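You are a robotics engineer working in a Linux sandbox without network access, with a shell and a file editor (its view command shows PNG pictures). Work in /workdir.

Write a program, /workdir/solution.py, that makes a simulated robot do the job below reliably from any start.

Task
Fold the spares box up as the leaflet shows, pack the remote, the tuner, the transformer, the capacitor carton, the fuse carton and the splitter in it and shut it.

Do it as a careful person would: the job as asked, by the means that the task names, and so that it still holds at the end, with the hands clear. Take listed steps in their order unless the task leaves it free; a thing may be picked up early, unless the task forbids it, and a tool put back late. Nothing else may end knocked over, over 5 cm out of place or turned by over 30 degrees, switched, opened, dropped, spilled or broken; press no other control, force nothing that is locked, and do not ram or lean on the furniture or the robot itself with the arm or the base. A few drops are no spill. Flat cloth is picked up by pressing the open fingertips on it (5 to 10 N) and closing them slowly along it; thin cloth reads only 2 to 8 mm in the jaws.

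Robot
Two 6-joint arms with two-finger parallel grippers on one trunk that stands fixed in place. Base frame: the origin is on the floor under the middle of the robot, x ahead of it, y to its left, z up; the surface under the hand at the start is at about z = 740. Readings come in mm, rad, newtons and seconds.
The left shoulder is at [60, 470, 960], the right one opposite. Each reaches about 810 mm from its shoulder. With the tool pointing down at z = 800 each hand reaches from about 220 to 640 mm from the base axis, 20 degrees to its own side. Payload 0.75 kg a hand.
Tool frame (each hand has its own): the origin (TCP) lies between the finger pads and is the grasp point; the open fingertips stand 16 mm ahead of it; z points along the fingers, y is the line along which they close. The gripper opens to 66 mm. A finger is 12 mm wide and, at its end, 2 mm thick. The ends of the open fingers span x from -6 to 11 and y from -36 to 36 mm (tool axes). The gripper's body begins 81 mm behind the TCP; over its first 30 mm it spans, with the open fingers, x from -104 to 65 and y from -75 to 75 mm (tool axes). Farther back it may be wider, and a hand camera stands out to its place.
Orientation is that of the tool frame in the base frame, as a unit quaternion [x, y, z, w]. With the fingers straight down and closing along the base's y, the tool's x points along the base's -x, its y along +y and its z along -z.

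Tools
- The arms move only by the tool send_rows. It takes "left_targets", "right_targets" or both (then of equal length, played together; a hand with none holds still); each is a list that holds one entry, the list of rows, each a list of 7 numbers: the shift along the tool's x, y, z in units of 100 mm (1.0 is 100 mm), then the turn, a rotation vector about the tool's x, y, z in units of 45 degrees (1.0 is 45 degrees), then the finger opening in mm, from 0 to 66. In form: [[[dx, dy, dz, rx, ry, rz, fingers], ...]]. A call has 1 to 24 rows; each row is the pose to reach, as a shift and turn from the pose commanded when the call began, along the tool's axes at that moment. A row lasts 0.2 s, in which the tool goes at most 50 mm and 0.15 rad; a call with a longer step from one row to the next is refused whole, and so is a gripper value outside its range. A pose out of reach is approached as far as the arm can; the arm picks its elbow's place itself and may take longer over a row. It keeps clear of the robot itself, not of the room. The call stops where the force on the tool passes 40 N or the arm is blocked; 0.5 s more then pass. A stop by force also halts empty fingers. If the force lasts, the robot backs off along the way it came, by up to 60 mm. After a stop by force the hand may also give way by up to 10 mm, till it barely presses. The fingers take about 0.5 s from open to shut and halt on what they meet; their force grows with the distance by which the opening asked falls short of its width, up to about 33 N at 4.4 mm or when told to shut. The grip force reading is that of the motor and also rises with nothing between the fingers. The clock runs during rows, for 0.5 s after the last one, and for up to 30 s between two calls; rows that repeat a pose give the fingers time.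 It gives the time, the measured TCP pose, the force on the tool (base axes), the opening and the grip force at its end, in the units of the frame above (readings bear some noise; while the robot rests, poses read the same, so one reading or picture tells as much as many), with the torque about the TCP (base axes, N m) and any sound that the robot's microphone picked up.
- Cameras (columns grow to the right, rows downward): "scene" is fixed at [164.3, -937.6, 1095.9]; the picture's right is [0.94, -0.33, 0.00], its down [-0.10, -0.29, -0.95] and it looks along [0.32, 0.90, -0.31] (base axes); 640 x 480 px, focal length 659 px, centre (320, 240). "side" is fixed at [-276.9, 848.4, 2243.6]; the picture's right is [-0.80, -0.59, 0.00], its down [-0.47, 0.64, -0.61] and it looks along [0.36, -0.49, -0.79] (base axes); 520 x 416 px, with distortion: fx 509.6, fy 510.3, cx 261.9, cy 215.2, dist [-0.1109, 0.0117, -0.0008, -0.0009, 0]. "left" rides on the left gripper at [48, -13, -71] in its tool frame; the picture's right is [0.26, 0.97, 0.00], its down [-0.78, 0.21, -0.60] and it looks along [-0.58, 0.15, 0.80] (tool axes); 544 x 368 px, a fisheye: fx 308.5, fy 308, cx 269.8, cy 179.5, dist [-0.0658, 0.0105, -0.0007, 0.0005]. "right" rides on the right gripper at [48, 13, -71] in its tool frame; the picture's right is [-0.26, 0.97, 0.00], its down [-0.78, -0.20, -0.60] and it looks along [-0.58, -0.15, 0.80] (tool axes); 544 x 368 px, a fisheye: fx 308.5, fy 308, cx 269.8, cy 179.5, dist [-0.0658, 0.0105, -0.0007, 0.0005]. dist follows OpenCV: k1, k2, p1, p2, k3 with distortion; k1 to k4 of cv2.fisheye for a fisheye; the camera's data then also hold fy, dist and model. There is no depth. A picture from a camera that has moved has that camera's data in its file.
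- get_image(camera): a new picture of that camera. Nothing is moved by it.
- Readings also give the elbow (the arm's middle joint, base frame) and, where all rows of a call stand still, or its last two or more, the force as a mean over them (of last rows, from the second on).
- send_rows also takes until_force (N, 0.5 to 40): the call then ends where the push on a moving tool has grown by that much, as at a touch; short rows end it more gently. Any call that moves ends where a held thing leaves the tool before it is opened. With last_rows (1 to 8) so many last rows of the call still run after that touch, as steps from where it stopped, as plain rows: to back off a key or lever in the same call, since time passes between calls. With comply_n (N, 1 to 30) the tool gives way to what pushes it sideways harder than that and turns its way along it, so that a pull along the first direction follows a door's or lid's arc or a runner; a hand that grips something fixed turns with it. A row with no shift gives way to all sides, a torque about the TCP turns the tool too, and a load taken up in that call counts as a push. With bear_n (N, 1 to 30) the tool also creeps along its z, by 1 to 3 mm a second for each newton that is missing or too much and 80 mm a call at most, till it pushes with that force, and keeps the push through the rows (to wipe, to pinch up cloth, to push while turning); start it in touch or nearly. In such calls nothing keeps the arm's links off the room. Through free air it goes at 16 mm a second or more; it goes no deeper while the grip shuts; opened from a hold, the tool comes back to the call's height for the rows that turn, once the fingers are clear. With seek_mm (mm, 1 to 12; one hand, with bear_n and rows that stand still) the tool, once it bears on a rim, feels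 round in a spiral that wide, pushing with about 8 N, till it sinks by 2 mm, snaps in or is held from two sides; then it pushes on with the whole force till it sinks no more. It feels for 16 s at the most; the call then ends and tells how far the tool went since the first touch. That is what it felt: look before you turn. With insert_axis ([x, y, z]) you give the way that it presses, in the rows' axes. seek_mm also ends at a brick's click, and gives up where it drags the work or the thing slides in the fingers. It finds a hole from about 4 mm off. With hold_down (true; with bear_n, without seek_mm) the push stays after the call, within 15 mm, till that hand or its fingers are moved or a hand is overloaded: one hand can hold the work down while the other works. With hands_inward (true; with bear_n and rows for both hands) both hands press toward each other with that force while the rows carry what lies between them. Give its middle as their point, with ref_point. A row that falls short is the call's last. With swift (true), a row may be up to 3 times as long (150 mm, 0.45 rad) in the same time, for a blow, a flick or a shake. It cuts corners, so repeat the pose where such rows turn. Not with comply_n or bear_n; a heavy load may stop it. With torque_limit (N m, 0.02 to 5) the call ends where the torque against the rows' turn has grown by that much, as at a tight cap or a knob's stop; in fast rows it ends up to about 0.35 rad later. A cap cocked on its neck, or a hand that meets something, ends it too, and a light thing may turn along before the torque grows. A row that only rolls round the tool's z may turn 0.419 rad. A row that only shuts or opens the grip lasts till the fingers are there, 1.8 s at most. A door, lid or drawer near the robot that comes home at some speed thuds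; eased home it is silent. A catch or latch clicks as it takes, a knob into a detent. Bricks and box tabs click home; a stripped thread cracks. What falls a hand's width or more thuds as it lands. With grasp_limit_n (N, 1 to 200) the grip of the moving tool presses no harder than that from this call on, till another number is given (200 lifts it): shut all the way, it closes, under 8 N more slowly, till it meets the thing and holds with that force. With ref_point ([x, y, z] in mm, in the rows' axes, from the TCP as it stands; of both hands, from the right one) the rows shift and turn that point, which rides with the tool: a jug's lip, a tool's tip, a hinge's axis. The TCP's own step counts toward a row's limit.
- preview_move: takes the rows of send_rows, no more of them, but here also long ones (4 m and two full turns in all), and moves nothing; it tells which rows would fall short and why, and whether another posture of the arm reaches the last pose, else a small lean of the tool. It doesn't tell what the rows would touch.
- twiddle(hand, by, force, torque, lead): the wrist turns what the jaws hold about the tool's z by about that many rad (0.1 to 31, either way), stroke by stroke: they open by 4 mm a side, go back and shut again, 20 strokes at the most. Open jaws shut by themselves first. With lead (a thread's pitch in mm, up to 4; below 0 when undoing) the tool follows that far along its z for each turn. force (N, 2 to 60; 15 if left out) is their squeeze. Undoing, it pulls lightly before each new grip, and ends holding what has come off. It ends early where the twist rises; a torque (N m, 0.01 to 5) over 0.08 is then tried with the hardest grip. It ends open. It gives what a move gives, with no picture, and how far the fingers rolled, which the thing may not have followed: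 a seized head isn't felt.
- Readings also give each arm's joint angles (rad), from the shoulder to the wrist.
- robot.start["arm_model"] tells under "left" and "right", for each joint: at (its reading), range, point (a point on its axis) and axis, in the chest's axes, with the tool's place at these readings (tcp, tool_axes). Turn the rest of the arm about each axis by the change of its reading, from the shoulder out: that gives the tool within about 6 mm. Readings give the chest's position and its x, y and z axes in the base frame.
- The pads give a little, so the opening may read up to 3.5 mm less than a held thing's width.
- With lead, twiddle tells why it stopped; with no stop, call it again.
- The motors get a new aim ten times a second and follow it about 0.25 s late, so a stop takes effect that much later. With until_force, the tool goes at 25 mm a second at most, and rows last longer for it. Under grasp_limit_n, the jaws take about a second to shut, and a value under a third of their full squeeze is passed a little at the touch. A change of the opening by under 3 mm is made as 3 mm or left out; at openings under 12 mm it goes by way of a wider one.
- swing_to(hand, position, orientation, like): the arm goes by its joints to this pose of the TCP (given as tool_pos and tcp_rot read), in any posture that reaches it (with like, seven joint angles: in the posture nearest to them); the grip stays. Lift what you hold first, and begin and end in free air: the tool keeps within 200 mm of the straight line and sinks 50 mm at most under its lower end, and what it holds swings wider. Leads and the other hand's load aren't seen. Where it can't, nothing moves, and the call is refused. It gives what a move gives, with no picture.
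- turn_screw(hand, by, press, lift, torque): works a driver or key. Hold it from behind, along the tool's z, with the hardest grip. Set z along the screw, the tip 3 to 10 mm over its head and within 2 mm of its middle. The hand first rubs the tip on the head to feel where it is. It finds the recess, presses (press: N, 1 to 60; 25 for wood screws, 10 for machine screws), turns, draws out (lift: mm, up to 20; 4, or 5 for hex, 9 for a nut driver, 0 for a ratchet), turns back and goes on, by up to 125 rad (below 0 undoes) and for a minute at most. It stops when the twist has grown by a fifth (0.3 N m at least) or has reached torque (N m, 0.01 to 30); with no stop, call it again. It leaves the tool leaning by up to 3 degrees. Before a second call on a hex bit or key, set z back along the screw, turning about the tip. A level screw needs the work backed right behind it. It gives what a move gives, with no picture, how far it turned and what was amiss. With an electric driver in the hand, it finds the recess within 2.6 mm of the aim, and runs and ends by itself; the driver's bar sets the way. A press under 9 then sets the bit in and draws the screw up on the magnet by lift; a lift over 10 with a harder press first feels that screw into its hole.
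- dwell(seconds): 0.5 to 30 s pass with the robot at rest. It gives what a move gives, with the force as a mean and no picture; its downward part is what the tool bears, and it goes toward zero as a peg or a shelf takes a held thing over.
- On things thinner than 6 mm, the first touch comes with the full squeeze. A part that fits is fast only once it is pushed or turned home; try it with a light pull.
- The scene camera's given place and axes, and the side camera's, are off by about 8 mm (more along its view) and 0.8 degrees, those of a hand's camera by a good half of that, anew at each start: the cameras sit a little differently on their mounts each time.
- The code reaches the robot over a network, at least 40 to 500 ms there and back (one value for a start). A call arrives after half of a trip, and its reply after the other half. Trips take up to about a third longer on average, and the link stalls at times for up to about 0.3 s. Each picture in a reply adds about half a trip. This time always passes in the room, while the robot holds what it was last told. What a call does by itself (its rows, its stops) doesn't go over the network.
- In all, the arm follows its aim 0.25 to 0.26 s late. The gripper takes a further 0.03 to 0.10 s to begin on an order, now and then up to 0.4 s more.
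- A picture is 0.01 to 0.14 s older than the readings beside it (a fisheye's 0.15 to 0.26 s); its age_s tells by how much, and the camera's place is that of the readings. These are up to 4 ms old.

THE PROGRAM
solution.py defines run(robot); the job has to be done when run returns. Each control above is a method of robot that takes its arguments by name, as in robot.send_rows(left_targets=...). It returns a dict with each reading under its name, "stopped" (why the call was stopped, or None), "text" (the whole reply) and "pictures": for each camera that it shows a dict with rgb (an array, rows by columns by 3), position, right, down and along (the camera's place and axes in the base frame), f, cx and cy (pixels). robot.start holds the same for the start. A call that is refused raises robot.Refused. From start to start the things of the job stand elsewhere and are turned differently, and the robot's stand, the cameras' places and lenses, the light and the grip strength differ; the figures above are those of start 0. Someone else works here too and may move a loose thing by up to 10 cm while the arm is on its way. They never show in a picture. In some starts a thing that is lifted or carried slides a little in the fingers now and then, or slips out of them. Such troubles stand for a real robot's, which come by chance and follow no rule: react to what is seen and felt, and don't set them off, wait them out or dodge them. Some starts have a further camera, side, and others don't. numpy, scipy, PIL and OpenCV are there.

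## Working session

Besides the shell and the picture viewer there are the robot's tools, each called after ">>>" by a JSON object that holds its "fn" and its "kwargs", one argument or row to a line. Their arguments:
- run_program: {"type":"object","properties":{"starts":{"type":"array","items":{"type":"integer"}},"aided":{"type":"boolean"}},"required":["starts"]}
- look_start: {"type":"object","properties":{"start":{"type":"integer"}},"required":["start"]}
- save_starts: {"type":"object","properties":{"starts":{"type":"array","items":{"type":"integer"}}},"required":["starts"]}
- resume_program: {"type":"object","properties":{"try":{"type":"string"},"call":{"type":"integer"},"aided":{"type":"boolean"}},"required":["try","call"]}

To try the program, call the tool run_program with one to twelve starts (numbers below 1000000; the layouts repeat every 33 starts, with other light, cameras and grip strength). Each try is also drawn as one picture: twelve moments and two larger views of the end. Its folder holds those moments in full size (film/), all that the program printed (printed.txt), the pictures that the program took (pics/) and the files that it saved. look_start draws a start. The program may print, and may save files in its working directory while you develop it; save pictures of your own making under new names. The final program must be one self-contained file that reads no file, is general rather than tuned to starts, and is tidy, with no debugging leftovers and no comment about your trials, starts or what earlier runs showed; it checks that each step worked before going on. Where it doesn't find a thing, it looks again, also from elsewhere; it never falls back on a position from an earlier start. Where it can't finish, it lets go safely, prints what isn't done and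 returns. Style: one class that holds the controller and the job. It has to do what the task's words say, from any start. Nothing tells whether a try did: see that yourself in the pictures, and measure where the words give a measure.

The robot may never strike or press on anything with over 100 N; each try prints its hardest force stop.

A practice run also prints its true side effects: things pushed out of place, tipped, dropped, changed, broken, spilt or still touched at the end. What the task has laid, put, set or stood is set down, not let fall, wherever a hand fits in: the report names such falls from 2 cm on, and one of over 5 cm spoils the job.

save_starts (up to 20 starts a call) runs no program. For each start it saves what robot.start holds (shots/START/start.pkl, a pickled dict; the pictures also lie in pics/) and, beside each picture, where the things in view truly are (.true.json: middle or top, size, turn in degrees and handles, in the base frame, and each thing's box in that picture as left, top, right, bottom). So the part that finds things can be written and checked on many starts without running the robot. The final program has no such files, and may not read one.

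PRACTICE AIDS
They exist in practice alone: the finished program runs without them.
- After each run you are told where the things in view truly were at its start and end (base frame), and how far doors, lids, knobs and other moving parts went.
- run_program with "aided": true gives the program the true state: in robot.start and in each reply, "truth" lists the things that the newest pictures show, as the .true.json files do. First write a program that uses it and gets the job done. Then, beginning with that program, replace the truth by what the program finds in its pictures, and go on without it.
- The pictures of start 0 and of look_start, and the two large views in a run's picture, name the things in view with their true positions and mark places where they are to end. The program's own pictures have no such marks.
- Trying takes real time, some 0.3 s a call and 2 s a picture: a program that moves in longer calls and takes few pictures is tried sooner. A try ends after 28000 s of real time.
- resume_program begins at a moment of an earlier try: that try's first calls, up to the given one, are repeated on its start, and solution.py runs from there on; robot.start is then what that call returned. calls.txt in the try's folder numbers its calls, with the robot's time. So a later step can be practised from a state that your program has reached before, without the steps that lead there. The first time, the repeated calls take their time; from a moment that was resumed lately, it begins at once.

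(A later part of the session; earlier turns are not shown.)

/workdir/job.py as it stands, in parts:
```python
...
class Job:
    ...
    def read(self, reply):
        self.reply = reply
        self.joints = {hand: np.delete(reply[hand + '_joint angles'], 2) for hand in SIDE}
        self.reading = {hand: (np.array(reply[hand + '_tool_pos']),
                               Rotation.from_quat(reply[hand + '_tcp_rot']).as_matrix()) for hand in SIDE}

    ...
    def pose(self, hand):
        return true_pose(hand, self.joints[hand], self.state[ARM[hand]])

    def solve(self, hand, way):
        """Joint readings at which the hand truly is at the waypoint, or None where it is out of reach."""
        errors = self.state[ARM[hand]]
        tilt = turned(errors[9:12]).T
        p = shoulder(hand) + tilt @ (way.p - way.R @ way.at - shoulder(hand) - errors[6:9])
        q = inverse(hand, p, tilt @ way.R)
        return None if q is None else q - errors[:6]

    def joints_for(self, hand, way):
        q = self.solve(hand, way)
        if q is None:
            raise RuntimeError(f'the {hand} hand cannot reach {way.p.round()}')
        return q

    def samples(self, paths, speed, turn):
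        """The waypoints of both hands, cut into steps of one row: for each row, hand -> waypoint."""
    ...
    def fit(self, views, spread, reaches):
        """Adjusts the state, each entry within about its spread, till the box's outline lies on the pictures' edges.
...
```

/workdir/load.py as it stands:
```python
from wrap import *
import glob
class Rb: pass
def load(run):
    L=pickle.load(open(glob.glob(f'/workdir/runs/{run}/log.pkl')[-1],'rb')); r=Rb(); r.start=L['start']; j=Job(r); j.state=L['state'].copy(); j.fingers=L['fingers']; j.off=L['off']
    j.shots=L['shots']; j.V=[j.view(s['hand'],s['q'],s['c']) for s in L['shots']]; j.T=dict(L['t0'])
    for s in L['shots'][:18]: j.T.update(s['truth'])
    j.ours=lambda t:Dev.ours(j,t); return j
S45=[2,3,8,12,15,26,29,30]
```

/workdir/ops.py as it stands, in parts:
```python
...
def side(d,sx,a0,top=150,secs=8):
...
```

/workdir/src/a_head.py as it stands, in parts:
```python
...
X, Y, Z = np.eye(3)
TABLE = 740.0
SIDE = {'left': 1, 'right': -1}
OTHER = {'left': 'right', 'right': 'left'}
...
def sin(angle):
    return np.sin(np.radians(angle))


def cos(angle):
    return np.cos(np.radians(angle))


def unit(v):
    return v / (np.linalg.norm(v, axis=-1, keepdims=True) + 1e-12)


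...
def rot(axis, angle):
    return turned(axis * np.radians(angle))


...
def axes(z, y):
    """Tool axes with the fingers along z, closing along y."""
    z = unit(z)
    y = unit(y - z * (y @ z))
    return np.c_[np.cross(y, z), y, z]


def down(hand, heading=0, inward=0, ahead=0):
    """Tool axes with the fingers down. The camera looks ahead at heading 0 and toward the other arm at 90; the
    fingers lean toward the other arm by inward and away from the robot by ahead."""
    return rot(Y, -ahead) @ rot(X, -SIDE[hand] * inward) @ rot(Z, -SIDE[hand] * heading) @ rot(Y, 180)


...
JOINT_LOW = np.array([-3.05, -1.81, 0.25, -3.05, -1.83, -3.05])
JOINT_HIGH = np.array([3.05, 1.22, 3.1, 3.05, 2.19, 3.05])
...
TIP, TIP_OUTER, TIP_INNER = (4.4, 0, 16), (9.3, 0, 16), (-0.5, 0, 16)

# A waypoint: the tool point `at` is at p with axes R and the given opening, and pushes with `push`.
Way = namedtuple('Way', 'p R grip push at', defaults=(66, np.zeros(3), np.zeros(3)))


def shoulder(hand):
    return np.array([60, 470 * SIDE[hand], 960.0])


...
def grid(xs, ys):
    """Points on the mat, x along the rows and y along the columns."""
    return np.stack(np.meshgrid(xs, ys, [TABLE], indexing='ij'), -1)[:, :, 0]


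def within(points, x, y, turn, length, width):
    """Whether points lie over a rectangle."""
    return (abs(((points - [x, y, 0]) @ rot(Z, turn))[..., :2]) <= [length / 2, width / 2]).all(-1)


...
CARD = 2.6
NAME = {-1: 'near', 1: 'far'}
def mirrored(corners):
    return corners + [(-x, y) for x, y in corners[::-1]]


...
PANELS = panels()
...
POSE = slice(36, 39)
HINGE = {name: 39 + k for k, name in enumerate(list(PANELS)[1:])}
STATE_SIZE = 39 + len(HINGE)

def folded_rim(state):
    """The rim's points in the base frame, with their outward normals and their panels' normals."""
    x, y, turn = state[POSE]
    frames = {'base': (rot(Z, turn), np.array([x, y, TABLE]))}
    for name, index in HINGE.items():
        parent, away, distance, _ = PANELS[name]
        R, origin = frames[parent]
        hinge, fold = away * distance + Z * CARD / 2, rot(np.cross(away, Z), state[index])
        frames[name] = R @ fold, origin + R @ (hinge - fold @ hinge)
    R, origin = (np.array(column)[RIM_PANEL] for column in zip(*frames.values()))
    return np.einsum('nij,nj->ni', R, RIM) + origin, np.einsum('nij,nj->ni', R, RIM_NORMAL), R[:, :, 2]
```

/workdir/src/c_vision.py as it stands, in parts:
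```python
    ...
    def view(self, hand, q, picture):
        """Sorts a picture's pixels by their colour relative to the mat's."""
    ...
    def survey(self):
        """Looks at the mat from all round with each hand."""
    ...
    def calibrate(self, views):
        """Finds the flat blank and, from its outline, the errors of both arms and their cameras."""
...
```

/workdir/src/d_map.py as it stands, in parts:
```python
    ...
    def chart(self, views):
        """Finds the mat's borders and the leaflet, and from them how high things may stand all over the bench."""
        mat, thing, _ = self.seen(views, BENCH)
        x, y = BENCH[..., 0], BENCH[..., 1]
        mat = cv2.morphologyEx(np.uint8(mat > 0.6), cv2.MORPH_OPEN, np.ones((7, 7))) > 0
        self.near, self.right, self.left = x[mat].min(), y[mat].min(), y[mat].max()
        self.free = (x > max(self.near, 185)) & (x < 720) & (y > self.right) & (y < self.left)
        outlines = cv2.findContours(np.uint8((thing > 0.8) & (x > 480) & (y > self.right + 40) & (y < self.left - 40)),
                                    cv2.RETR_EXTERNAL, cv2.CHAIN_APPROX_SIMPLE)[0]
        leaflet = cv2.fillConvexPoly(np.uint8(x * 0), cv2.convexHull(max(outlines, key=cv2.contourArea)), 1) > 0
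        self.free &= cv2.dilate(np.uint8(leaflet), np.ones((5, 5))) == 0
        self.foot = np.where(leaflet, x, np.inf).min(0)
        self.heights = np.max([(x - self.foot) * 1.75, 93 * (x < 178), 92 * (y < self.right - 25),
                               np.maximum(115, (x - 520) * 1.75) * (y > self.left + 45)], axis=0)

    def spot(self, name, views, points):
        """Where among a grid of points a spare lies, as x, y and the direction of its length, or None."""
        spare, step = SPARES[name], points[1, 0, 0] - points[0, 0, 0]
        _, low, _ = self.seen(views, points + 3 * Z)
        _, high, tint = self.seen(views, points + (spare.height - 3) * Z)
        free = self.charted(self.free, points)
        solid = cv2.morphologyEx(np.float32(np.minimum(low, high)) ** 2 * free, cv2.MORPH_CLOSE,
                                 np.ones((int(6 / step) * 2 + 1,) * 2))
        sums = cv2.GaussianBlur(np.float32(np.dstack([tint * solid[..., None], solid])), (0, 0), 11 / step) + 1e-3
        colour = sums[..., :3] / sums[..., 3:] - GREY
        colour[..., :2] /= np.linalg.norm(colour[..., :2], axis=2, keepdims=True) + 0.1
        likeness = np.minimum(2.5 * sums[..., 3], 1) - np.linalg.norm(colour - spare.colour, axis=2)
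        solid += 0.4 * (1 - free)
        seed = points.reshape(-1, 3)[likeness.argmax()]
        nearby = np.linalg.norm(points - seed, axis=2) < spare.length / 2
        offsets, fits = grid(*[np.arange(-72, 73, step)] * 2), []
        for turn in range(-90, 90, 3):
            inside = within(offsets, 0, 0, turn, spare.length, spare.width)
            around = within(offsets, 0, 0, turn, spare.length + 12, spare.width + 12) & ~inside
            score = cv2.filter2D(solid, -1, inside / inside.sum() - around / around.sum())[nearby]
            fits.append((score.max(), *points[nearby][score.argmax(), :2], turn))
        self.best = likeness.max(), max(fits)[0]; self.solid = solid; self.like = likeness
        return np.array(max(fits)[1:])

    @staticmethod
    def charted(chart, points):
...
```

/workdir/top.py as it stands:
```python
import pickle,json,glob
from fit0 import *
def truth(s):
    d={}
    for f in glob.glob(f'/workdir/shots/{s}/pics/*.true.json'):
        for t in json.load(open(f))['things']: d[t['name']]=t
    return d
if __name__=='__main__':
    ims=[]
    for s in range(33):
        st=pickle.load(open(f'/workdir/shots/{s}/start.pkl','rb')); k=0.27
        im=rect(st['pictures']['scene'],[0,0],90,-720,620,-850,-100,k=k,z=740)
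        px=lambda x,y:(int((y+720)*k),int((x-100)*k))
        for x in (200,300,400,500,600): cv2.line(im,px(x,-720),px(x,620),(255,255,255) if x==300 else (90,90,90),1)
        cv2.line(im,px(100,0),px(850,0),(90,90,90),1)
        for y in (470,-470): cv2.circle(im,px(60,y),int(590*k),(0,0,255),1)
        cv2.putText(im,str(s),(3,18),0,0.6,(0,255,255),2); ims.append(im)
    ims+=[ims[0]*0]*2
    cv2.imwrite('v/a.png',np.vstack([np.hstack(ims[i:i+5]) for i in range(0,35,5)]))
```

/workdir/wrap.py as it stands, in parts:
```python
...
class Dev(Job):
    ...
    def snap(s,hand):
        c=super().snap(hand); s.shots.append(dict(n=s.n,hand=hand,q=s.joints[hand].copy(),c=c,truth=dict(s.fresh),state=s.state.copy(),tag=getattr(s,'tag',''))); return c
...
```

```bash
cd /workdir && python - <<'E'
p='/workdir/src/d_map.py'; s=open(p).read()
s=s.replace("< spare.length / 2\n","< spare.length / 2 + 12\n")
old=s[s.index("        self.best ="):s.index("    @staticmethod")]
s=s.replace(old,"        return np.array(max(fits)[1:]) if likeness.max() > 0.45 and max(fits)[0] > 0.25 else None\n\n")
open(p,'w').write(s)
p='/workdir/src/a_head.py'; s=open(p).read()
s=s.replace('''def shoulder(hand):''','''def way(p, R, grip, push=(0, 0, 0), at=TIP):
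    return Way(np.array(p, float), R, grip, np.array(push, float), np.array(at, float))


def raised(waypoint, height):
    return waypoint._replace(p=waypoint.p + height * Z, push=np.zeros(3))


def pin(hand, x, y, force, inward=30, ahead=0):
    """The shut fingertips pressing on flat card."""
    return way((x, y, CARD), down(hand, 90, inward, ahead), 0, -force * Z, TIP_OUTER)


def jaw(R, sx, x=TIP_OUTER[0]):
    """The inside of the open fingertip that stands toward sx along X."""
    return np.array([x, 33 * np.sign(R[0, 1] * sx), 16])


def shoulder(hand):''')
s=s.replace('''def folded_rim(state):''','''def lid_frame(wall, lid):
    """The lid's hinge, its direction away from that and its inward normal, at these angles of back wall and lid."""
    return np.array([0, 91.6 + 48 * cos(wall), CARD / 2 + 48 * sin(wall)]), *rot(X, wall + lid).T[1:]


def folded_rim(state):''')
open(p,'w').write(s)
E
cat > src/e_work.py <<'E'

    # ------------------------------------------------------------ working on the box

    def angle(self, panel):
        return self.state[HINGE[panel]]

    def based(self, waypoint):
        """A waypoint of the box frame in the base frame."""
        x, y, turn = self.state[POSE]
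        R = rot(Z, turn)
        return waypoint._replace(p=R @ waypoint.p + [x, y, TABLE], R=R @ waypoint.R, push=R @ waypoint.push)

    def tip(self, hand):
        p, R = self.pose(hand)
        return p + R @ self.aim[hand].at

    def work(self, paths, speed=25, **options):
        """As move(), in the box frame."""
        self.move({hand: list(map(self.based, path if isinstance(path, list) else [path]))
                   for hand, path in paths.items()}, speed, **options)

    def land(self, ways):
        """Comes down on waypoints from above."""
        self.travel({hand: self.based(raised(w, max(90 - w.p[2], 50))) for hand, w in ways.items()})
        self.work({hand: raised(w, 13) for hand, w in ways.items()}, trim=True)
        self.work(ways, 5)

    def lift(self, *hands):
        self.move({hand: raised(self.aim[hand], max(TABLE + 90 - self.aim[hand].p[2], 10)) for hand in hands})

    def look(self, expected=()):
        """Measures the box's place and hinges from above; expected gives the angles of the hinges just worked on."""
        self.travel({hand: self.based(way((0, 190 * SIDE[hand], 225), down(hand, 90, 8), 66)) for hand in SIDE}, hold=1)
        self.wait(0.5)
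        views = [self.view(hand, self.joints[hand], self.snap(hand)) for hand in SIDE]
        spread = np.r_[np.zeros(36), 10, 10, 4, np.full(len(HINGE), 2.0)]
        for panel in expected:
            self.state[HINGE[panel]], spread[HINGE[panel]] = expected[panel], 8
        return self.fit(views, spread, (25, 15, 8, 5, 3))

    def drag(self, x, y):
        """Drags the flat box with two fingertips to x, y and square to the robot."""
        tips = {'left': pin('left', 0, 200, 7, 15), 'right': pin('right', 0, -40, 7, 15)}
        self.land(tips)
        paths = {hand: [] for hand in SIDE}
        for self.state[POSE] in np.linspace(self.state[POSE], (x, y, 0), 5)[1:]:
            for hand in SIDE:
                paths[hand].append(self.based(tips[hand]))
        self.move(paths, 8, 2)
        self.lift(*SIDE)
        self.look()

    def carry(self, x, y, turn):
        """Slides the tray by its front wall."""
        grasp = way((0, -88.3, 24), down('right'), 40)
        self.land({'right': grasp})
        self.work({'right': grasp._replace(grip=0)}, hold=3)
        path = []
        for self.state[POSE] in np.linspace(self.state[POSE], (x, y, turn), 5)[1:]:
            path.append(self.based(grasp._replace(grip=0)))
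        self.move({'right': path}, 12, 3)
        self.work({'right': grasp}, hold=3)
        self.lift('right')
        self.look()

    def bend(self, hand, holder, path, groups, force, limit, slack=2.5):
        """Follows path(angle, force) through groups of angles, with a force that grows to limit while the finger
        lags. The other hand pushes back on the box, and its drift tells how far the box has slid. Gives the force."""
        other = OTHER[hand]
        holder, offset = self.aim[other]._replace(push=self.based(holder).push), self.state[POSE][:2] - self.tip(other)[:2]
        for angles in groups:
            for attempt in range(4):
                ways = [self.based(path(angle, force)) for angle in angles[-1 if attempt else 0:]]
                self.move({hand: ways, other: [holder._replace(push=holder.push - w.push * [1, 1, 0]) for w in ways]}, 10)
                self.state[POSE][:2] = self.tip(other)[:2] + offset
                goal = self.based(path(angles[-1], 1))
                lag, spent = goal.push @ (goal.p - self.tip(hand)), force >= limit
                force = np.clip(force + 0.8 * lag / (goal.push ** 2 @ [2.2, 2.2, 0.67]), 0, limit)
                self.trace(angles[-1], lag, force)
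                if lag < slack or spent:
                    break
        return force

    def trace(self, *a):
        pass
E
cat > src/f_tray.py <<'E'

    # ------------------------------------------------------------ folding the tray

    def crease_first(self):
        """Gives the near side a first bend: it is held down while the blank is lifted by its far edge."""
        hinge, R = np.array([-116.5, 0, CARD / 2]), down('right', 90, 35, -5)

        def edge(angle, squeeze=8, press=0, gap=0):
            tilt = rot(Y, -angle)
            return way(hinge + tilt @ [281 + gap, 0, -CARD / 2], rot(Y, -angle / 2) @ R, 66, tilt @ [-squeeze, 0, -press], jaw(R, 1))

        self.land({'left': pin('left', -137, 0, 18, 20, -10), 'right': edge(0, 0, 4, 6)})
        self.work({'right': [edge(0, 0, 4), edge(0, 8, 4)]}, 4)
        self.work({'right': [edge(angle) for angle in (0, 1, 3, 6, 12, 18, 24, 30, 36)]}, 35)
        self.wait(5)
        self.work({'right': [edge(angle) for angle in (30, 24, 18, 12, 8, 4)]}, 35)
        self.work({'right': edge(3, 0, gap=12)}, 8)
        self.lift(*SIDE)
        self.look({'near side': 12})

    def crease(self, panel, top):
        """Gives a flat panel a first bend: it is held down while the box is tilted by its near side."""
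        _, away, distance, _ = PANELS[panel]
        hand = 'right' if away[1] > 0 else 'left'
        hinge, R = away * distance + Z * CARD / 2, down(hand, 90, 38 if away[1] else 20)

        def wall(angle, grip=0):
            tilt = rot(np.cross(away, Z), -angle)
            return way(hinge + tilt @ (np.array([-116.5 - 24 * cos(self.angle('near side')), -5 * away[1], 24]) - hinge), tilt @ R, grip)

        self.land({hand: wall(0, 40), OTHER[hand]: pin(OTHER[hand], *(away * (distance + 20.5) + X * 20 * abs(away[1]))[:2], 18, 35)})
        self.work({hand: wall(0)}, hold=3)
        angles = np.linspace(0, top, 5)
        self.work({hand: list(map(wall, angles))}, 15)
        self.wait(4)
        self.lift(OTHER[hand])
        self.work({hand: list(map(wall, angles[::-1]))}, 15)
        self.work({hand: wall(0, 30)}, hold=2)
        self.lift(hand)
        self.look({panel: 14})

    def fold_side(self, sx):
        """Hooks a finger under a side and bends it far over, so that it springs back to upright."""
        hand, panel, y = 'right' if sx > 0 else 'left', NAME[sx] + ' side', -50 * sx
        R = down(hand, 90, *((35, -5) if sx > 0 else (20, -10)))

        def arc(angle, force=0):
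            along, inward = np.array([[sx * cos(angle), 0, sin(angle)], [-sx * sin(angle), 0, cos(angle)]])
            p = np.array([sx * 116.5, y, CARD / 2]) - inward * CARD / 2
            if angle > 100:
                return way(p + 37 * along, R, 66, force * unit(inward - Z * np.interp(angle, [125, 145], [0, 1])), jaw(R, sx))
            p += 48 * along
            depth = min(np.interp(angle, [60, 100], [16, 11]), p[2])
            return way(p - depth * np.array([0.18 if sx > 0 else 0.09, 0, 1]), R, 66,
                       force * unit(inward - along * np.interp(angle, [20, 70], [5, 0])), jaw(R, sx))

        holder, first = pin(OTHER[hand], 0, -1.3 * y, 24), self.angle(panel)
        self.land({hand: way((sx * (124 + 48 * cos(first)), y, 0), R, 66, at=jaw(R, sx)), OTHER[hand]: holder})
        force = self.bend(hand, holder, arc, [(first, first, first + 10, first + 20, max(first + 30, 40)), (55, 70), (85, 95), (108, 120), (135,)], 6, 12)
        self.bend(hand, holder, arc, [(150,)], force + 3, 22, 1)
        self.wait(8)
        self.work({hand: [arc(130), arc(110), arc(95), way((sx * 135, y, 45), R, 66, at=jaw(R, sx))],
                   OTHER[hand]: holder._replace(push=-15 * Z)}, 12)
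        self.lift(*SIDE)
        self.look({panel: 88, f'{NAME[sx]} front ear': -18, f'{NAME[sx]} back ear': -18})

    def fold_ear(self, sx, sy):
        """Sweeps an ear far round into the tray, so that it springs back to square."""
        hand, panel = 'left' if sy > 0 else 'right', f"{NAME[sx]} {'back' if sy > 0 else 'front'} ear"
        hinge, top = np.array([sx * 116.5, sy * 88.3, 0]), 155 if sy > 0 else 150

        def arc(angle, force=0, gap=0):
            R = down(hand, 90 - sx * max(angle, 0) / 4, 0)
            R = rot(Y, sx * np.interp(angle, [30, 130], [4, -4])) @ R @ rot(Y, -(np.interp(angle, [0, 90], [34, 20]) if sx > 0 else 15))
            at = jaw(R, sx, 0)
            along, outward = np.array([[-sx * sin(angle), sy * cos(angle), 0], [sx * cos(angle), sy * sin(angle), 0]])
            p = hinge + (44.5 - 1.5 * sy) * along + (14 + 9 * max(sin(angle), 0)) * Z
            finger = (FINGER * [1, np.sign(at[1]), 1] - at) @ R.T + p
            p += outward * (CARD / 2 + gap - ((finger - hinge) @ outward)[finger[:, 2] <= 40].min())
            return way(p, R, 66, -force * outward, at)

        holder, first = pin(OTHER[hand], -25 * sx, -70 * sy, 18), min(self.angle(panel) - 7, 60)
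        self.land({hand: arc(first, gap=8), OTHER[hand]: holder})
        self.bend(hand, holder, arc, [(*np.arange(first, 45, 15), max(first, 45)), (60, 75, 90, 105), (120, 135), (top,)], 1.5, 4)
        self.wait(3)
        self.work({hand: [arc(top - 20), arc(top - 45), arc(top - 70), raised(arc(top - 70, gap=4), 60)]}, 12)
        self.lift(OTHER[hand])
        self.look({panel: 90})

    def square_sides(self):
        """Pushes both sides upright."""
        def sides(x, force=0):
            R = {hand: down(hand, 90, 15, -5 * (hand == 'left')) for hand in SIDE}
            return {hand: way((-s * x, 30 * s, 30), R[hand], 66, (s * force, 0, 0), jaw(R[hand], -s)) for hand, s in SIDE.items()}

        self.land(sides(138))
        self.work(sides(116, 3), 6, hold=3)
        self.work(sides(135))
        self.lift(*SIDE)
        self.look({'near side': 89, 'far side': 89})

    def roll_front(self):
        """Raises the front wall and rolls its inner wall over the ears; then rocks that till its tabs click home."""
        def arc(wall, roll, grip, lean, radius, force, gap=0):
            top, along, outward = (rot(X, -angle) @ -Y for angle in (wall + min(0.8 * roll, 90), wall + roll, wall + roll - 90))
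            p = [0, -91.6, CARD / 2] + rot(X, -wall) @ Y * -48.1 + 6.6 * top + radius * along + (CARD / 2 + gap) * outward
            return way(p, down('right', 0, lean), grip, -force * outward, (4.4, grip / 2 + 2.1 * (wall + roll < 180), 16))

        def over(roll, force):
            return arc(90, roll, np.interp(roll, [90, 120, 135, 150], [54, 46, 38, 29]), np.interp(roll, [90, 150], [25, 2]),
                       np.interp(roll, [40, 150], [35, 30]), force)

        def pinch(lean, grip, z=11, y=-88.3):
            return way((0, y, z), down('right', 0, lean), grip)

        holder = pin('left', 0, 50, 24, 35)
        self.land({'left': holder, 'right': pinch(35, 0, 8, -208)})
        self.work({'right': [pinch(35, 0, 6, -181), *(arc(wall, 5, 0, 35, 33, 1, 4) for wall in (25, 40, 55, 70)),
                             *(arc(70 + 4 * i, 5 + i, 11 * i, 35 - 2 * i, 34, 1 + 0.6 * i, 2) for i in range(1, 6))]}, 12)
        self.bend('right', holder, over, [(15, 30), (45, 60), (75, 90), (105, 120), (135, 150)], 5, 14)
        self.work({'left': holder, 'right': [pinch(0, 22, 20, -85), pinch(0, 24, 10, -86)._replace(push=-3 * Z)]}, 4, hold=2)
        self.work({'right': pinch(0, 0)}, hold=3)
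        for lean in (7, -7, 8, -8):
            self.work({'right': pinch(lean, 0)}, turn=2.3, hold=3)
            if 'click' in self.reply.get('heard', ''):
                break
        self.work({'right': pinch(0, 40)}, hold=3)
        self.lift(*SIDE)
        self.look({'front wall': 90, 'wall top': 80, 'inner wall': 100})
E
cat > src/g_lid.py <<'E'

    # ------------------------------------------------------------ folding and shutting the lid

    @staticmethod
    def under_lid(angle, radius, lean, force=0, gap=0):
        """The left fingertips on the lid's outside, with back wall and lid together raised by angle."""
        hinge, along, inward = lid_frame(min(angle, 90), max(angle - 90, 0))
        return way(hinge + radius * along - (CARD / 2 + gap) * inward, down('left', 90, lean), 0, force * inward, (0, 0, 16))

    def raise_lid(self):
        """Bends the back wall upright by the lid, and lets it spring back half way."""
        def arc(angle, radius, force=0, gap=0):
            return self.under_lid(angle, radius, np.interp(angle, [20, 60], [40, 55]), force, gap)

        hinge, along, _ = lid_frame(self.angle('back wall'), self.angle('lid'))
        _, y, z = hinge + 212 * along
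        start = way((0, y + 20, max(z - 28, 8)), down('left', 90, 40), 0)
        self.land({'left': start, 'right': pin('right', 0, -10, 20)})
        self.work({'left': [start._replace(p=start.p - 34 * Y), arc(30, 198, gap=15), arc(45, 195, gap=4), arc(60, 190),
                            arc(75, 190), arc(90, 170, 1), arc(102, 160, 2)]}, 20)
        self.wait(10)
        self.work({'left': [arc(85, 175), arc(70, 190), arc(55, 195), arc(45, 200, gap=10), arc(45, 260, gap=20)]}, 20)
        self.lift('right')
        self.look({'back wall': 41})

    def fold_by_grip(self, path, top, seconds):
        """Takes a panel at path(0, grip, distance), bends it to top, and lets go of it where it springs back to."""
        self.travel({'left': self.based(path(0, 50, 85))})
        self.work({'left': path(0, 50, 0)}, 15, trim=True)
        self.work({'left': path(0, 0, 0)}, hold=3)
        self.work({'left': [path(angle, 0, 0) for angle in np.linspace(0, top, 9)]})
        self.wait(seconds)
        self.work({'left': [path(angle, 0, 0) for angle in np.linspace(top, 0.58 * top, 4)]})
        self.work({'left': path(0.58 * top, 26, 0)}, hold=2)
        self.work({'left': path(0.58 * top, 26, 95)})

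    def fold_wing(self, sx, slant=20):
        hinge, along, inward = lid_frame(self.angle('back wall'), self.angle('lid'))

        def corner(angle, grip, distance):
            outward = sx * X * cos(angle) + inward * sin(angle)
            return way(hinge + (136 + distance) * along + 112 * sx * X + (27 + distance / 8) * outward,
                       axes(-along * cos(slant) - outward * sin(slant), np.cross(along, sx * outward)), grip)

        self.land({'right': pin('right', 0, -10, 20)})
        self.fold_by_grip(corner, 150, 6)
        self.lift('right')
        self.look({NAME[sx] + ' wing': 86})

    def fold_flap(self):
        hinge, along, inward = lid_frame(self.angle('back wall'), self.angle('lid'))

        def edge(angle, grip, distance):
            outward = along * cos(angle) + inward * sin(angle)
            return way(hinge + 172.9 * along + (14 + 0.7 * distance) * outward - 30 * X, axes(-outward, np.cross(outward, X)), grip)

        self.fold_by_grip(edge, 105, 4)
        self.look({'flap': 60})

    def shut(self):
        """Lowers the lid, squeezes its flap in behind the front wall and presses it home."""
        def push(angle, radius, force=0, gap=0):
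            return self.under_lid(angle, radius, np.interp(angle, [100, 150], [58, 52]), force, gap)

        def corner(slope, flap, force=0, gap=0):
            """The right fingers astride the flap's hinge, with the lid at slope and the flap bent by flap."""
            hinge, along, inward = lid_frame(90, 90 - slope)
            hinge += 172.9 * along
            on_lid = hinge - np.interp(flap, [60, 100], [14, 24]) * along - inward * CARD / 2
            on_flap = hinge + rot(X, flap) @ (24 * along - inward * CARD / 2)
            R = axes(np.cross(on_lid - on_flap, X), on_lid - on_flap)
            return way((on_lid + on_flap) / 2 - gap * R[:, 2], R, np.linalg.norm(on_lid - on_flap),
                       1.4 * inward * (force > 0) - force * along)

        def back(y=93, z=38, force=0):
            return way((0, y, z), down('left', 90, 35), 0, -force * Y, TIP_INNER)

        rest = self.angle('back wall') + self.angle('lid')
        self.travel({'left': self.based(push(rest, 260, gap=30))})
        self.work({'left': [push(rest, 160, gap=25), push(rest + 10, 158), push(65, 155), push(80, 152)]}, 12, trim=True)
        self.work({'left': [*(push(angle, np.interp(angle, [80, 150], [152, 135]), 1.5) for angle in (95, 110, 125, 135, 150)),
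                            push(157, 90, 3)]}, 8)
        self.travel({'right': self.based(corner(19, 60, gap=40))})
        self.work({'right': corner(19, 60, gap=12)}, 6, trim=True)
        self.work({'right': corner(19, 64, 1)}, 5)
        self.work({'left': [push(157, 90, gap=25), back(70, 110), back(120, 70), back(110)]}, 20)
        self.work({'left': back(force=1)}, 5, trim=True)
        for slope, flap, force in ((19, 80, 4), (18.5, 95, 6), (18, 110, 8), (14, 110, 8), (10, 105, 7)):
            self.work({'right': corner(slope, flap, force), 'left': back(force=force)}, 4, hold=2)
            self.peek()
        hinge, along, inward = lid_frame(90, 80.5)

        def top(grip, p=hinge + 149 * along - inward * CARD / 2, force=2):
            return way(p, down('right'), grip, -force * Z, (4.4, grip / 2, 16))

        grips = np.linspace(self.aim['right'].grip, 66, 5)
        self.work({'right': top(grips[0]), 'left': back(force=3)}, 4, turn=3.5)
        self.peek()
        self.work({'right': [*map(top, grips[1:]), top(66, (0, -60, 50.6), 8)]}, 3, hold=3)
        self.peek()
        self.work({'right': top(66, (0, -60, 62), 0), 'left': back(110)}, 3)
        self.lift(*SIDE)
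        self.look({'back wall': 89, 'lid': 92, 'flap': 90})

    def peek(self):
        pass
E
python - <<'E'
p='/workdir/src/a_head.py'; s=open(p).read()
s=s.replace('''
# A waypoint: the tool point''','''FINGER = np.array([(x, y, 16 - u) for u in range(61) for x in (-0.5 - 0.21 * u, 9.3 + 0.35 * u)
                   for y in (33 + 0.09 * u, 35.1 + 0.42 * u)])

# A waypoint: the tool point''')
open(p,'w').write(s)
E
./build; cat > reach.py <<'E'
# reach of each op over box poses (no robot)
from wrap import *
class K(Job):
    def __init__(s): s.state=np.zeros(STATE_SIZE); s.aim={h:Way(np.array([330,400*SIDE[h],1030.]),down(h,20)) for h in SIDE}; s.Q=[]; s.reply={'heard':'click'}
    def move(s,paths,speed=25,turn=6.5,**k):
        paths={h:p if isinstance(p,list) else [p] for h,p in paths.items()}
        for row in s.samples(paths,40,15):
            for h,w in row.items(): s.Q.append((h,s.joints_for(h,w),w)); s.aim[h]=w
    def travel(s,goals,**k):
        for h,w in goals.items(): s.Q.append((h,s.joints_for(h,w),w)); s.aim[h]=w
    def wait(s,t): pass
    def look(s,e=()): pass
    def tip(s,h): return s.aim[h].p
def test(op,pose,ang={}):
    k=K(); k.state[POSE]=pose
    for n,a in ang.items(): k.state[HINGE[n]]=a
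    try: op(k)
    except RuntimeError as e: return ' '+str(e)[4].upper()+'!  '
    Q=np.array([q for h,q,w in k.Q]); m=np.minimum(JOINT_HIGH-Q,Q-JOINT_LOW); m[:,4]=np.minimum(m[:,4],Q[:,4]-.15)
    return '%d:%02d '%(m.min(0).argmin(),min(m.min()*100,99))
if __name__=='__main__':
    A={'near side':88,'back wall':12}
    ops=dict(first=lambda k:k.crease_first(),sideN=lambda k:k.fold_side(-1),crF=lambda k:k.crease('far side',36),sideF=lambda k:k.fold_side(1),eNF=lambda k:k.fold_ear(-1,-1),eFF=lambda k:k.fold_ear(1,-1),eNB=lambda k:k.fold_ear(-1,1),eFB=lambda k:k.fold_ear(1,1),
      sq=lambda k:k.square_sides(),crFW=lambda k:k.crease('front wall',36),roll=lambda k:k.roll_front(),crBW=lambda k:k.crease('back wall',42),rais=lambda k:k.raise_lid())
    print(' '*10,*('%-5s'%n for n in ops))
    for x in (375,395,420):
        for y in (-160,-130,-100,-70,-40,-10): print('%d %-6d'%(x,y),*(test(op,(x,y,0),A if n!='sideN' else {}) for n,op in ops.items()))
    A={'back wall':41}
    ops=dict(wN20=lambda k:k.fold_wing(-1),wN28=lambda k:k.fold_wing(-1,28),wF20=lambda k:k.fold_wing(1),wF28=lambda k:k.fold_wing(1,28),flap=lambda k:k.fold_flap(),shut=lambda k:k.shut())
    print(' '*10,*('%-5s'%n for n in ops))
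    for x in (340,370,400):
        for y in (-130,-90,-50,-10): print('%d %-6d'%(x,y),' | '.join(' '.join(test(op,(x,y,t),A) for n,op in ops.items()) for t in (0,15,30)))
E
python reach.py
```

```text
           first sideN crF   sideF eNF   eFF   eNB   eFB   sq    crFW  roll  crBW  rais 
375 -160    L!   1:03   L!   1:17  4:11  4:14   L!    L!    L!    L!   1:16  4:20  4:36 
375 -130   1:13  1:18   L!   1:27  4:11  4:16   L!    L!   1:16   L!   1:25  4:19  4:35 
375 -100   1:25  1:29   L!   1:32  4:12  4:19  1:15  1:11  1:29   L!   1:33  4:19  4:35 
375 -70    1:21  4:35   L!   1:29  4:13  4:23  1:27  1:23  1:38  1:08  4:37  4:21  4:35 
375 -40    1:14  4:35  1:20  1:24  4:16  4:28  4:27  4:30  1:31  4:15  4:35  4:19  4:36 
375 -10    1:06  4:35  1:13  1:18  4:20  4:31  4:23  4:30  1:23  4:16  4:34  4:17  4:38 
395 -160    L!    L!    L!   1:12  1:06  4:18   L!    L!    L!    L!   1:11  4:24  4:39 
395 -130   1:08  1:13   L!   1:22  4:15  4:20   L!    L!   1:10   L!   1:21  4:23  4:39 
395 -100   1:20  1:25   L!   1:27  4:15  4:23  1:09  1:03  1:25   L!   1:29  4:23  4:38 
395 -70    1:14  1:34   L!   1:23  4:17  4:27  1:22  1:18  1:32   L!   1:36  4:24  4:39 
395 -40    1:06  4:38  1:13  1:17  4:19  4:32  4:30  1:28  1:25  4:19  4:39  4:22  4:40 
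395 -10     R!   4:39  1:04  1:11  4:23  4:35  4:26  4:34  1:15  4:19  4:38  4:20  1:42 
420 -160    L!    L!    L!   1:03   L!   1:14   L!    L!    L!    L!   1:02  1:19  4:44 
420 -130   1:01  1:03   L!   1:16  1:10  1:24   L!    L!   1:00   L!   1:14  1:27  4:43 
420 -100   1:10  1:18   L!   1:19  4:20  4:28   L!    L!   1:19   L!   1:23  4:28  4:44 
420 -70    1:02  1:28   L!   1:14  4:21  4:32  1:15  1:10  1:24   L!   1:31  4:27  4:44 
420 -40     R!   1:36   L!   1:07  4:24  1:37  1:26  1:21  1:14  1:19  1:37  4:25  1:43 
420 -10     R!   1:43   R!    R!   4:27  1:34  4:30  1:30   R!   4:23  1:38  4:24  1:37 
           wN20  wN28  wF20  wF28  flap  shut 
340 -130   4:-5  5:03  4:18  4:04   L!   4:32  |  L!    L!   4:-7  4:10   L!   4:03  |  L!    L!   4:22  4:42   L!   4:-5 
340 -90     L!   5:00  4:22  4:04  4:06  4:31  |  L!    L!   4:-10  4:03   L!   4:06  | 4:00  5:02  4:16  4:37   L!   4:-8 
340 -50     L!   4:03  5:10  4:07  4:18  4:31  |  L!    L!   4:-5  4:-3  4:09  4:06  |  L!    L!   4:10  4:31  5:03   L!  
340 -10    4:-4  4:-2   L!   5:05  4:28  4:32  |  L!    L!    L!   4:-10  4:20  4:09  | 4:03   L!   4:04  4:25  4:01   L!  
370 -130    L!   5:04  1:24   L!    L!   1:32  |  L!    L!   4:-4  4:07   L!   4:09  |  L!    L!   4:18  4:38   L!   4:-8 
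370 -90    4:-8  4:04  4:27  4:10  4:02  4:37  |  L!    L!   4:-5  4:00   L!   4:11  |  L!    L!   4:12  4:33   L!    L!  
370 -50    4:-3  4:-5  5:15  4:12  4:16  4:37  |  L!    L!   4:00  4:-6  4:06  4:11  | 5:01   L!   4:06  4:26  4:-6   L!  
370 -10    4:03   L!   5:03  5:11  4:27  4:37  |  L!    L!   5:00  4:-12  4:17  4:13  |  L!    L!   4:00  4:20  4:-9   L!  
400 -130   4:-10   L!   1:02   L!    L!   1:24  |  L!    L!   4:00  4:06   L!   4:14  |  L!    L!   4:14  4:34   L!    L!  
400 -90    4:-4   L!   1:16   L!    L!   1:37  |  L!    L!   4:00  4:00   L!   4:15  |  L!    L!   4:08  4:28   L!    L!  
400 -50    4:02   L!   5:21   L!   4:13  4:43  |  L!    L!   4:04  4:-6  4:02  4:16  |  L!    L!   4:02  4:22   L!   4:-8 
400 -10    4:11  4:-9  5:08  1:08  4:24  4:43  |  L!    L!   5:09  4:-8  4:13  4:18  |  L!    L!   4:-4  4:15  4:01  4:-6 
```

```bash
cd /workdir && cat > reach2.py <<'E'
from reach import *
def wing(k,sx,slant,flip,b,top=150):
    hinge, along, inward = lid_frame(b,0)
    def corner(angle, grip, distance):
        outward = sx * X * cos(angle) + inward * sin(angle)
        return way(hinge + (136 + distance) * along + 112 * sx * X + (27 + distance / 8) * outward, axes(-along * cos(slant) - outward * sin(slant), flip*np.cross(along, sx * outward)), grip)
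    k.fold_by_grip(corner,top,0)
for sx in (-1,1):
  for flip in (1,-1):
    print('sx',sx,'flip',flip,'  b=41: slant 14 20 28 | b=50 | b=41,turn -15')
    for x in (350,390,430):
        for y in (-120,-70,-20): print('%d %-6d'%(x,y),' | '.join(' '.join(test(lambda k:wing(k,sx,g,flip,b),(x,y,t)) for g in (14,20,28)) for b,t in ((41,0),(50,0),(41,-15),(34,0))))
E
python reach2.py
```

```text
sx -1 flip 1   b=41: slant 14 20 28 | b=50 | b=41,turn -15
350 -120   4:-2   L!   5:08  | 4:-11  4:-1   L!   | 4:37  4:22  4:02  | 4:14   L!   4:-4 
350 -70    4:03   L!   4:04  | 4:-7  4:-5  5:04  | 4:46  4:31  4:11  | 2:14  4:06   L!  
350 -20    4:13  4:-3  4:-4  | 4:01  4:-9  5:06  | 2:51  4:41  4:21  | 2:10  2:04   L!  
390 -120   4:04  4:-10  5:02  | 4:-3   L!    L!   | 4:44  4:29  4:09  | 4:20  4:04   L!  
390 -70    4:12  4:-2   L!   | 4:02  4:-9  4:02  | 4:51  4:37  4:18  | 2:26  4:12   L!  
390 -20    4:23  4:06   L!   | 4:10  4:-6   L!   | 4:60  4:47  4:27  | 2:23  2:15  4:00 
430 -120   4:11  4:-3   L!   | 4:04  4:-10  4:-1  | 4:50  4:36  4:16  | 4:25  4:10   L!  
430 -70    4:20  4:04   L!   | 4:11  4:-4  4:-8  | 4:57  4:43  4:24  | 4:34  4:18  4:-1 
430 -20    4:30  4:14  4:-7  | 4:18  4:02   L!   | 4:65  4:52  4:33  | 2:36  2:28  4:07 
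sx -1 flip -1   b=41: slant 14 20 28 | b=50 | b=41,turn -15
350 -120   4:-5  4:-6  4:13  | 4:-12  4:01  4:22  | 5:00  5:00  4:00  | 5:10   L!   4:-2 
350 -70    4:01   L!   4:09  | 4:-9  4:-3  4:19  | 5:01  5:10  4:08  | 5:08  3:00  4:-8 
350 -20    4:10  4:-6  4:-7  | 4:-1  4:-7  4:14  |  L!    L!   5:14  | 5:04  5:00   L!  
390 -120   4:02   L!   4:04  |  L!   4:-8  4:11  |  L!    L!    L!   |  L!    L!    L!  
390 -70    4:10  4:-5   L!   | 4:00   L!   4:05  | 5:02  5:08  5:14  |  L!    L!    L!  
390 -20    5:08  4:03   L!   |  L!    L!   4:-2  |  L!    L!   5:07  |  L!    L!   4:-2 
430 -120    L!   4:-5   L!   |  L!   4:-12  4:00  |  L!    L!    L!   |  L!   4:08   L!  
430 -70    5:02  4:02   L!   |  L!   4:-6  4:-7  | 5:03  5:04  5:08  |  L!   5:02  4:-3 
430 -20    5:07  4:12  4:-9  |  L!    L!    L!   |  L!    L!   5:06  |  L!    L!   4:05 
sx 1 flip 1   b=41: slant 14 20 28 | b=50 | b=41,turn -15
350 -120   5:27  4:21  4:06  | 1:41  1:30   L!   |  L!    L!    L!   |  L!   5:01  4:07 
350 -70    5:11  5:19  4:07  | 4:42  4:32  4:24  |  L!    L!    L!   | 5:02  5:06  4:15 
350 -20     L!   5:02  5:12  | 4:45  4:33  4:21  |  L!    L!    L!   |  L!    L!   5:02 
390 -120   1:28  1:15   L!   | 1:21   L!    L!   |  L!    L!    L!   |  L!    L!    L!  
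390 -70    5:18  1:24  1:03  | 1:34  1:20   L!   |  L!    L!    L!   |  L!    L!   5:04 
390 -20    5:06  5:09  1:14  | 1:41  1:31   L!   |  L!    L!    L!   | 5:02  5:06  1:11 
430 -120    L!    L!    L!   |  L!    L!    L!   |  L!    L!    L!   | 5:05   L!    L!  
430 -70    1:16   L!    L!   |  L!    L!    L!   |  L!    L!    L!   |  L!    L!    L!  
430 -20    5:13   L!    L!   | 2:18   L!    L!   |  L!    L!    L!   |  L!    L!    L!  
sx 1 flip -1   b=41: slant 14 20 28 | b=50 | b=41,turn -15
350 -120   5:02   L!    L!   |  L!    L!    L!   |  L!    L!    L!   | 5:22  5:16  5:07 
350 -70    5:10  5:06   L!   |  L!    L!    L!   |  L!    L!    L!   | 5:28  5:23  5:16 
350 -20    5:17  5:13  5:07  |  L!    L!    L!   |  L!    L!    L!   | 5:34  5:29  5:23 
390 -120    L!    L!    L!   |  L!    L!    L!   |  L!    L!    L!   | 5:12  5:04   L!  
390 -70    5:02   L!    L!   |  L!    L!    L!   |  L!    L!    L!   | 5:19  5:13  5:02 
390 -20    5:09  5:04   L!   |  L!    L!    L!   |  L!    L!    L!   | 5:25  5:19  5:09 
430 -120    L!    L!    L!   |  L!    L!    L!   |  L!    L!    L!   |  L!    L!    L!  
430 -70     L!    L!    L!   |  L!    L!    L!   |  L!    L!    L!   | 5:06   L!    L!  
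430 -20     L!    L!    L!   |  L!    L!    L!   |  L!    L!    L!   | 5:12  5:02   L!  
```

```bash
cd /workdir && python -c "
from top import truth
print(truth(0)['reflector screen'], truth(0)['spares box inside'])" && cat > src/h_spares.py <<'E'

    # ------------------------------------------------------------ moving the spares

    def airborne(self, hand, p, R, grip, at=TIP):
        """A waypoint in free air that leans away from the shoulder as far as the reach needs."""
        axis = unit(np.cross(p - shoulder(hand), Z))
        for lean in range(0, 60, 3):
            waypoint = way(p, rot(axis, lean) @ R, grip, at=at)
            q = self.solve(hand, waypoint)
            if q is not None and q[2] > 0.75 and q[1] < 1.05:
                break
        return waypoint

    def hop(self, hand, goal):
        """Goes up, across and down to a waypoint, high enough to clear the box."""
        start = self.aim[hand]
        rim = folded_rim(self.state)[0]
        below = np.linalg.norm(rim[:, None, :2] - np.linspace(start.p, goal.p)[:, :2], axis=2).min(1) < 100
        height = max(rim[below, 2].max(initial=0) + 35, TABLE + 65)
        for w in (start, goal):
            if w.p[2] < height or w is start:
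                self.travel({hand: self.airborne(hand, np.r_[w.p[:2], max(height, w.p[2])], w.R, w.grip, w.at)}, 35)
        self.travel({hand: goal}, 35)

    def bumps(self, waypoint):
        """How many points of the bench's surroundings and of the box the hand would run into."""
        points = np.vstack([self.obstacles, folded_rim(self.state)[0] - 15 * Z])
        x, y, z = ((points - waypoint.p) @ waypoint.R + waypoint.at).T
        back, y = 16 - z, abs(y)
        fingers = (back > 0) & (back < 97) & (abs(x - 4 - 0.07 * back) < 9 + 0.28 * back) & (y < waypoint.grip / 2 + 5 + 0.42 * back)
        rail = (back > 92) & (abs(x) < 38) & (y < 80)
        cameras = (back > np.where(x > 0, 70, 92)) & (x > -110) & (x < 70) & (y < 40)
        return ((fingers | rail | cameras) & (back < 300)).sum()

    def holding(self, hand, pose, pitch, grip):
        """The cost and waypoint of the best way to have the jaws round a spare at pose, pitched along its length."""
        options = [(np.inf, None)]
        for roll in (0, 6, -6, 12, -12):
            for flip in (0, 180):
                R = rot(Z, pose[2] + flip) @ rot(X, roll) @ rot(Y, pitch) @ down(hand)
                waypoint = way((*pose[:2], TABLE + 4 + (grip * abs(sin(roll)) + 10 * abs(sin(pitch))) / 2), R, grip)
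                q = self.solve(hand, waypoint)
                if q is not None and q[2] > 0.5 and q[1] < 1.15 and abs(q[5]) < 2.8 and q[4] > 0.3:
                    options.append((self.bumps(waypoint) + abs(pitch) / 3 + abs(roll) + abs(q[5]), waypoint))
        return min(options, key=lambda option: option[0])

    def plan(self, name, target):
        """The hand, grasp and release with which a spare is best moved to target."""
        options, width = [], SPARES[name].width
        for hand in SIDE:
            for pitch in range(-30, 31, 10):
                cost, grasp = self.holding(hand, self.spares[name], pitch, width + 22)
                more, release = self.holding(hand, target, pitch, width + 8)
                options.append((cost + more, hand, grasp, release))
        cost, *plan = min(options, key=lambda option: option[0])
        self.trace(name, cost, plan[0])
        if cost > 80:
            raise RuntimeError(f'there is no way to take the {name}')
        return plan

    def inspect(self, name, hand, R):
        """Looks closely for a spare round the place where it was last seen, and tells whether it still lies there."""
        x, y, _ = self.spares[name]
        self.hop(hand, self.airborne(hand, np.array([x, y, TABLE + 150]) + 25 * R[:, 0] * [1, 1, 0], R, 66, np.zeros(3)))
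        self.wait(0.7)
        pose = self.spot(name, [self.view(hand, self.joints[hand], self.snap(hand))],
                         grid(*(centre + np.arange(-150, 151, 2) for centre in (x, y))))
        if pose is None:
            raise RuntimeError(f'the {name} is not where it was')
        self.spares[name] = pose
        return np.hypot(pose[0] - x, pose[1] - y) < 25

    def transfer(self, name, target, floor):
        """Sets a spare down at target, on a floor of that height."""
        for _ in range(4):
            hand, grasp, _ = self.plan(name, target)
            if self.inspect(name, hand, grasp.R):
                break
        hand, grasp, release = self.plan(name, target)
        self.travel({hand: raised(grasp, 55)})
        self.move({hand: raised(grasp, 35)}, trim=True)
        self.move({hand: grasp}, 10)
        self.move({hand: grasp._replace(grip=0)}, hold=4)
        width = self.reply[hand + '_opening']
        if width < 12:
            raise RuntimeError(f'the fingers missed the {name}')
        self.move({hand: raised(grasp, 45)._replace(grip=0)}, 15)
        self.hop(hand, raised(release, 60)._replace(grip=0))
        self.move({hand: raised(release, floor + 12)._replace(grip=0)}, 15, trim=True)
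        self.move({hand: raised(release, floor - 1)._replace(grip=0)}, 5)
        if self.reply[hand + '_opening'] < 12:
            raise RuntimeError(f'the {name} slipped out of the fingers')
        release = release._replace(grip=self.reply[hand + '_opening'] + 10)
        self.move({hand: raised(release, floor)}, hold=3)
        self.spares[name] = np.array(target)
        self.move({hand: raised(release, 65)}, 15)
        return hand

    def footprint(self, name, margin):
        spare = SPARES[name]
        return within(BENCH, *self.spares[name], spare.length + 2 * margin, spare.width + 2 * margin)

    def needed(self, goals):
        """The part of the bench that the blank sweeps on its way to the goals, and the fingers need there."""
        flat = np.r_[self.state[:39], np.zeros(len(HINGE))]
        zone = np.zeros(BENCH.shape[:2], np.uint8)
        fingers = np.array([(x, y, 0) for x, y in mirrored([(30, -245), (165, -160), (195, 0), (165, 160)])])
        for goal in goals:
            for flat[POSE] in np.linspace(flat[POSE], goal, 9):
                points = folded_rim(flat)[0]
                if (flat[POSE] == goal).all():
                    points = np.vstack([points, fingers + [*goal[:2], 0]])
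                cv2.fillConvexPoly(zone, cv2.convexHull(np.int32((points - BENCH[0, 0])[:, 1::-1] / CELL)), 1)
        return zone > 0

    def parking(self, name, zone):
        """The nearest pose outside zone at which a spare has room for the fingers round it."""
        x, y, spare = BENCH[..., 0], BENCH[..., 1], SPARES[name]
        room = self.free & ~zone & (x > 235) & (x < self.foot - 20)
        for other in SPARES:
            if other != name:
                room &= ~self.footprint(other, 12)
        hand = 'left' if self.spares[name][1] > -60 else 'right'
        stretch = np.linalg.norm((BENCH - shoulder(hand))[..., :2], axis=2)
        cost = np.linalg.norm(BENCH[..., :2] - self.spares[name][:2], axis=2) + 10 * np.maximum(stretch - 560, 0)
        options = []
        for turn in (0, 45, 90, 135):
            shape = within(grid(*[np.arange(-88, 89, CELL)] * 2), 0, 0, turn, spare.length + 40, spare.width + 50)
            fitting = np.where(cv2.erode(np.uint8(room), np.uint8(shape)), cost, np.inf)
            options.append((fitting.min(), *BENCH.reshape(-1, 3)[fitting.argmin(), :2], turn))
        if min(options)[0] > 900:
            raise RuntimeError(f'there is no room to lay the {name} aside')
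        return min(options)[1:]

    def clear(self, goals):
        """Lays the spares aside that are in the way of the folding."""
        zone = self.needed(goals)
        for name in SPARES:
            if (self.footprint(name, 8) & zone).any():
                self.withdraw(self.transfer(name, self.parking(name, zone), 0))

    def withdraw(self, hand):
        self.hop(hand, way((360, 340 * SIDE[hand], TABLE + 220), down(hand, 30), 66))

    def pack(self, name):
        target = self.based(way((*SPARES[name].place, 0), np.eye(3), 0)).p
        self.withdraw(self.transfer(name, (*target[:2], self.state[POSE][2]), CARD))
E
python - <<'E'
p='/workdir/src/d_map.py'; s=open(p).read()
old=s[s.index("        self.heights ="):s.index("    def spot")]
s=s.replace(old,'''        heights = np.max([(x - self.foot) * 1.75, 93 * (x < 188), 92 * (y < self.right - 45),
                          np.maximum(115, (x - 520) * 1.75) * (y > self.left + 50)], axis=0)
        self.obstacles = (BENCH + heights[..., None] * Z)[::2, ::2][(heights[::2, ::2] > 0) & (heights[::2, ::2] < 280)]

''')
open(p,'w').write(s)
p='/workdir/src/f_tray.py'; s=open(p).read()
s=s.replace("down(hand, 90, 38 if away[1] else 20)","down(hand, 90, 45 if away[1] else 38)").replace("-5 * away[1], 24])","25 * SIDE[hand], 24])")
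open(p,'w').write(s)
E
cat > src/z_run.py <<'E'

    # ------------------------------------------------------------ the job

    def find_all(self):
        views = self.survey()
        share = self.calibrate(views)
        self.chart(views)
        self.spares = {name: self.spot(name, views, BENCH) for name in SPARES}
        return share

    def places(self):
        y = -55
        near = max(394, self.near + 150)
        far = min(near, self.foot[abs(BENCH[0, :, 1] - y + 25) < 70].min() - 188)
        return near, far, y

    def settle(self, x, y):
        """Drags the flat box to x, y unless it lies there."""
        for _ in range(3):
            if (abs(self.state[POSE] - (x, y, 0)) < (7, 15, 5)).all():
                break
            self.drag(x, y)

    def steps(self):
        near, far, y = self.places()
        yield 'clear', lambda: self.clear([(far, y, 0), (near, y, 0)])
        yield 'drag', lambda: (self.look(), self.settle(far, y))
        yield 'first', self.crease_first
        yield 'near side', lambda: (self.settle(near, y), self.fold_side(-1))
        yield 'crease far', lambda: self.crease('far side', 36)
        yield 'far side', lambda: (self.settle(far, y), self.fold_side(1), self.settle(near, y))
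        for sy in (-1, 1):
            for sx in (-1, 1):
                yield f'ear {sx} {sy}', lambda: self.fold_ear(sx, sy)
        yield 'square', self.square_sides
        yield 'crease front', lambda: self.crease('front wall', 36)
        yield 'roll', self.roll_front
        yield 'crease back', lambda: self.crease('back wall', 42)
        yield 'raise', lambda: (self.carry(350, -100, 0), self.raise_lid())
        yield 'far wing', lambda: self.fold_wing(1)
        yield 'near wing', lambda: (self.carry(380, -80, -15), self.fold_wing(-1))
        yield 'flap', lambda: (self.carry(370, -30, 0), self.fold_flap(), self.withdraw('left'), self.withdraw('right'))
        for name in SPARES:
            yield name, lambda: self.pack(name)
        yield 'shut', self.shut
E
./build; cat > t_plan.py <<'E'
from load import *
import time
ims=[]
for s in S45:
    j=load(f'045_start{s}'); V=j.V[:18]; j.chart(V); j.spares={k:j.spot(k,V,BENCH) for k in SPARES}; j.trace=lambda *a:print('%s %d %s'%(a[0][:3],*a[1:]),end='; ')
    near,far,y=j.places(); zone=j.needed([(far,y,0),(near,y,0)]); print('\n',s,near,far,end=' '); im=np.uint8(np.dstack([zone*120,j.free*90,zone*0])); t0=time.time()
    for k in SPARES:
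        im[j.footprint(k,0)]=(255,255,255)
        if (j.footprint(k,8)&zone).any():
            t=j.parking(k,zone); j.plan(k,t); j.spares[k]=np.array(t); im[j.footprint(k,0)]=(0,0,255)
    j.state[POSE]=370,-30,0
    for n,a in {'near side':90,'far side':90,'front wall':90,'wall top':80,'inner wall':100,'back wall':41,'near wing':86,'far wing':86,'flap':60}.items(): j.state[HINGE[n]]=a
    for n in HINGE:
        if 'ear' in n.split(): j.state[HINGE[n]]=90
    print('| pack',end=' ')
    for k in SPARES: j.plan(k,(370+SPARES[k].place[0],-30+SPARES[k].place[1],0))
    print('%.1f'%(time.time()-t0),end=''); ims.append(im)
cv2.imwrite('v/m.png',np.vstack([np.hstack(ims[i:i+4]) for i in (0,4)]))
E
python t_plan.py
```

```text
{'name': 'reflector screen', 'centre': [470.0, -563.0, 785.0], 'size': [62.0, 240.0, 90.0], 'yaw': -90.0, 'tilt': 0, 'foot_top_z': [740.0, 830.0], 'box': [-54, 112, -48, 126]} {'name': 'spares box inside', 'top': [394.0, -47.0, 743.0], 'size': [206.0, 146.0], 'yaw': -6.0}

 2 394 394 rem 1 left; Traceback (most recent call last):
  File "/workdir/t_plan.py", line 10, in <module>
    t=j.parking(k,zone); j.plan(k,t); j.spares[k]=np.array(t); im[j.footprint(k,0)]=(0,0,255)
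  File "/workdir/job.py", line 1012, in parking
    raise RuntimeError(f'there is no room to lay the {name} aside')
RuntimeError: there is no room to lay the transformer aside
```

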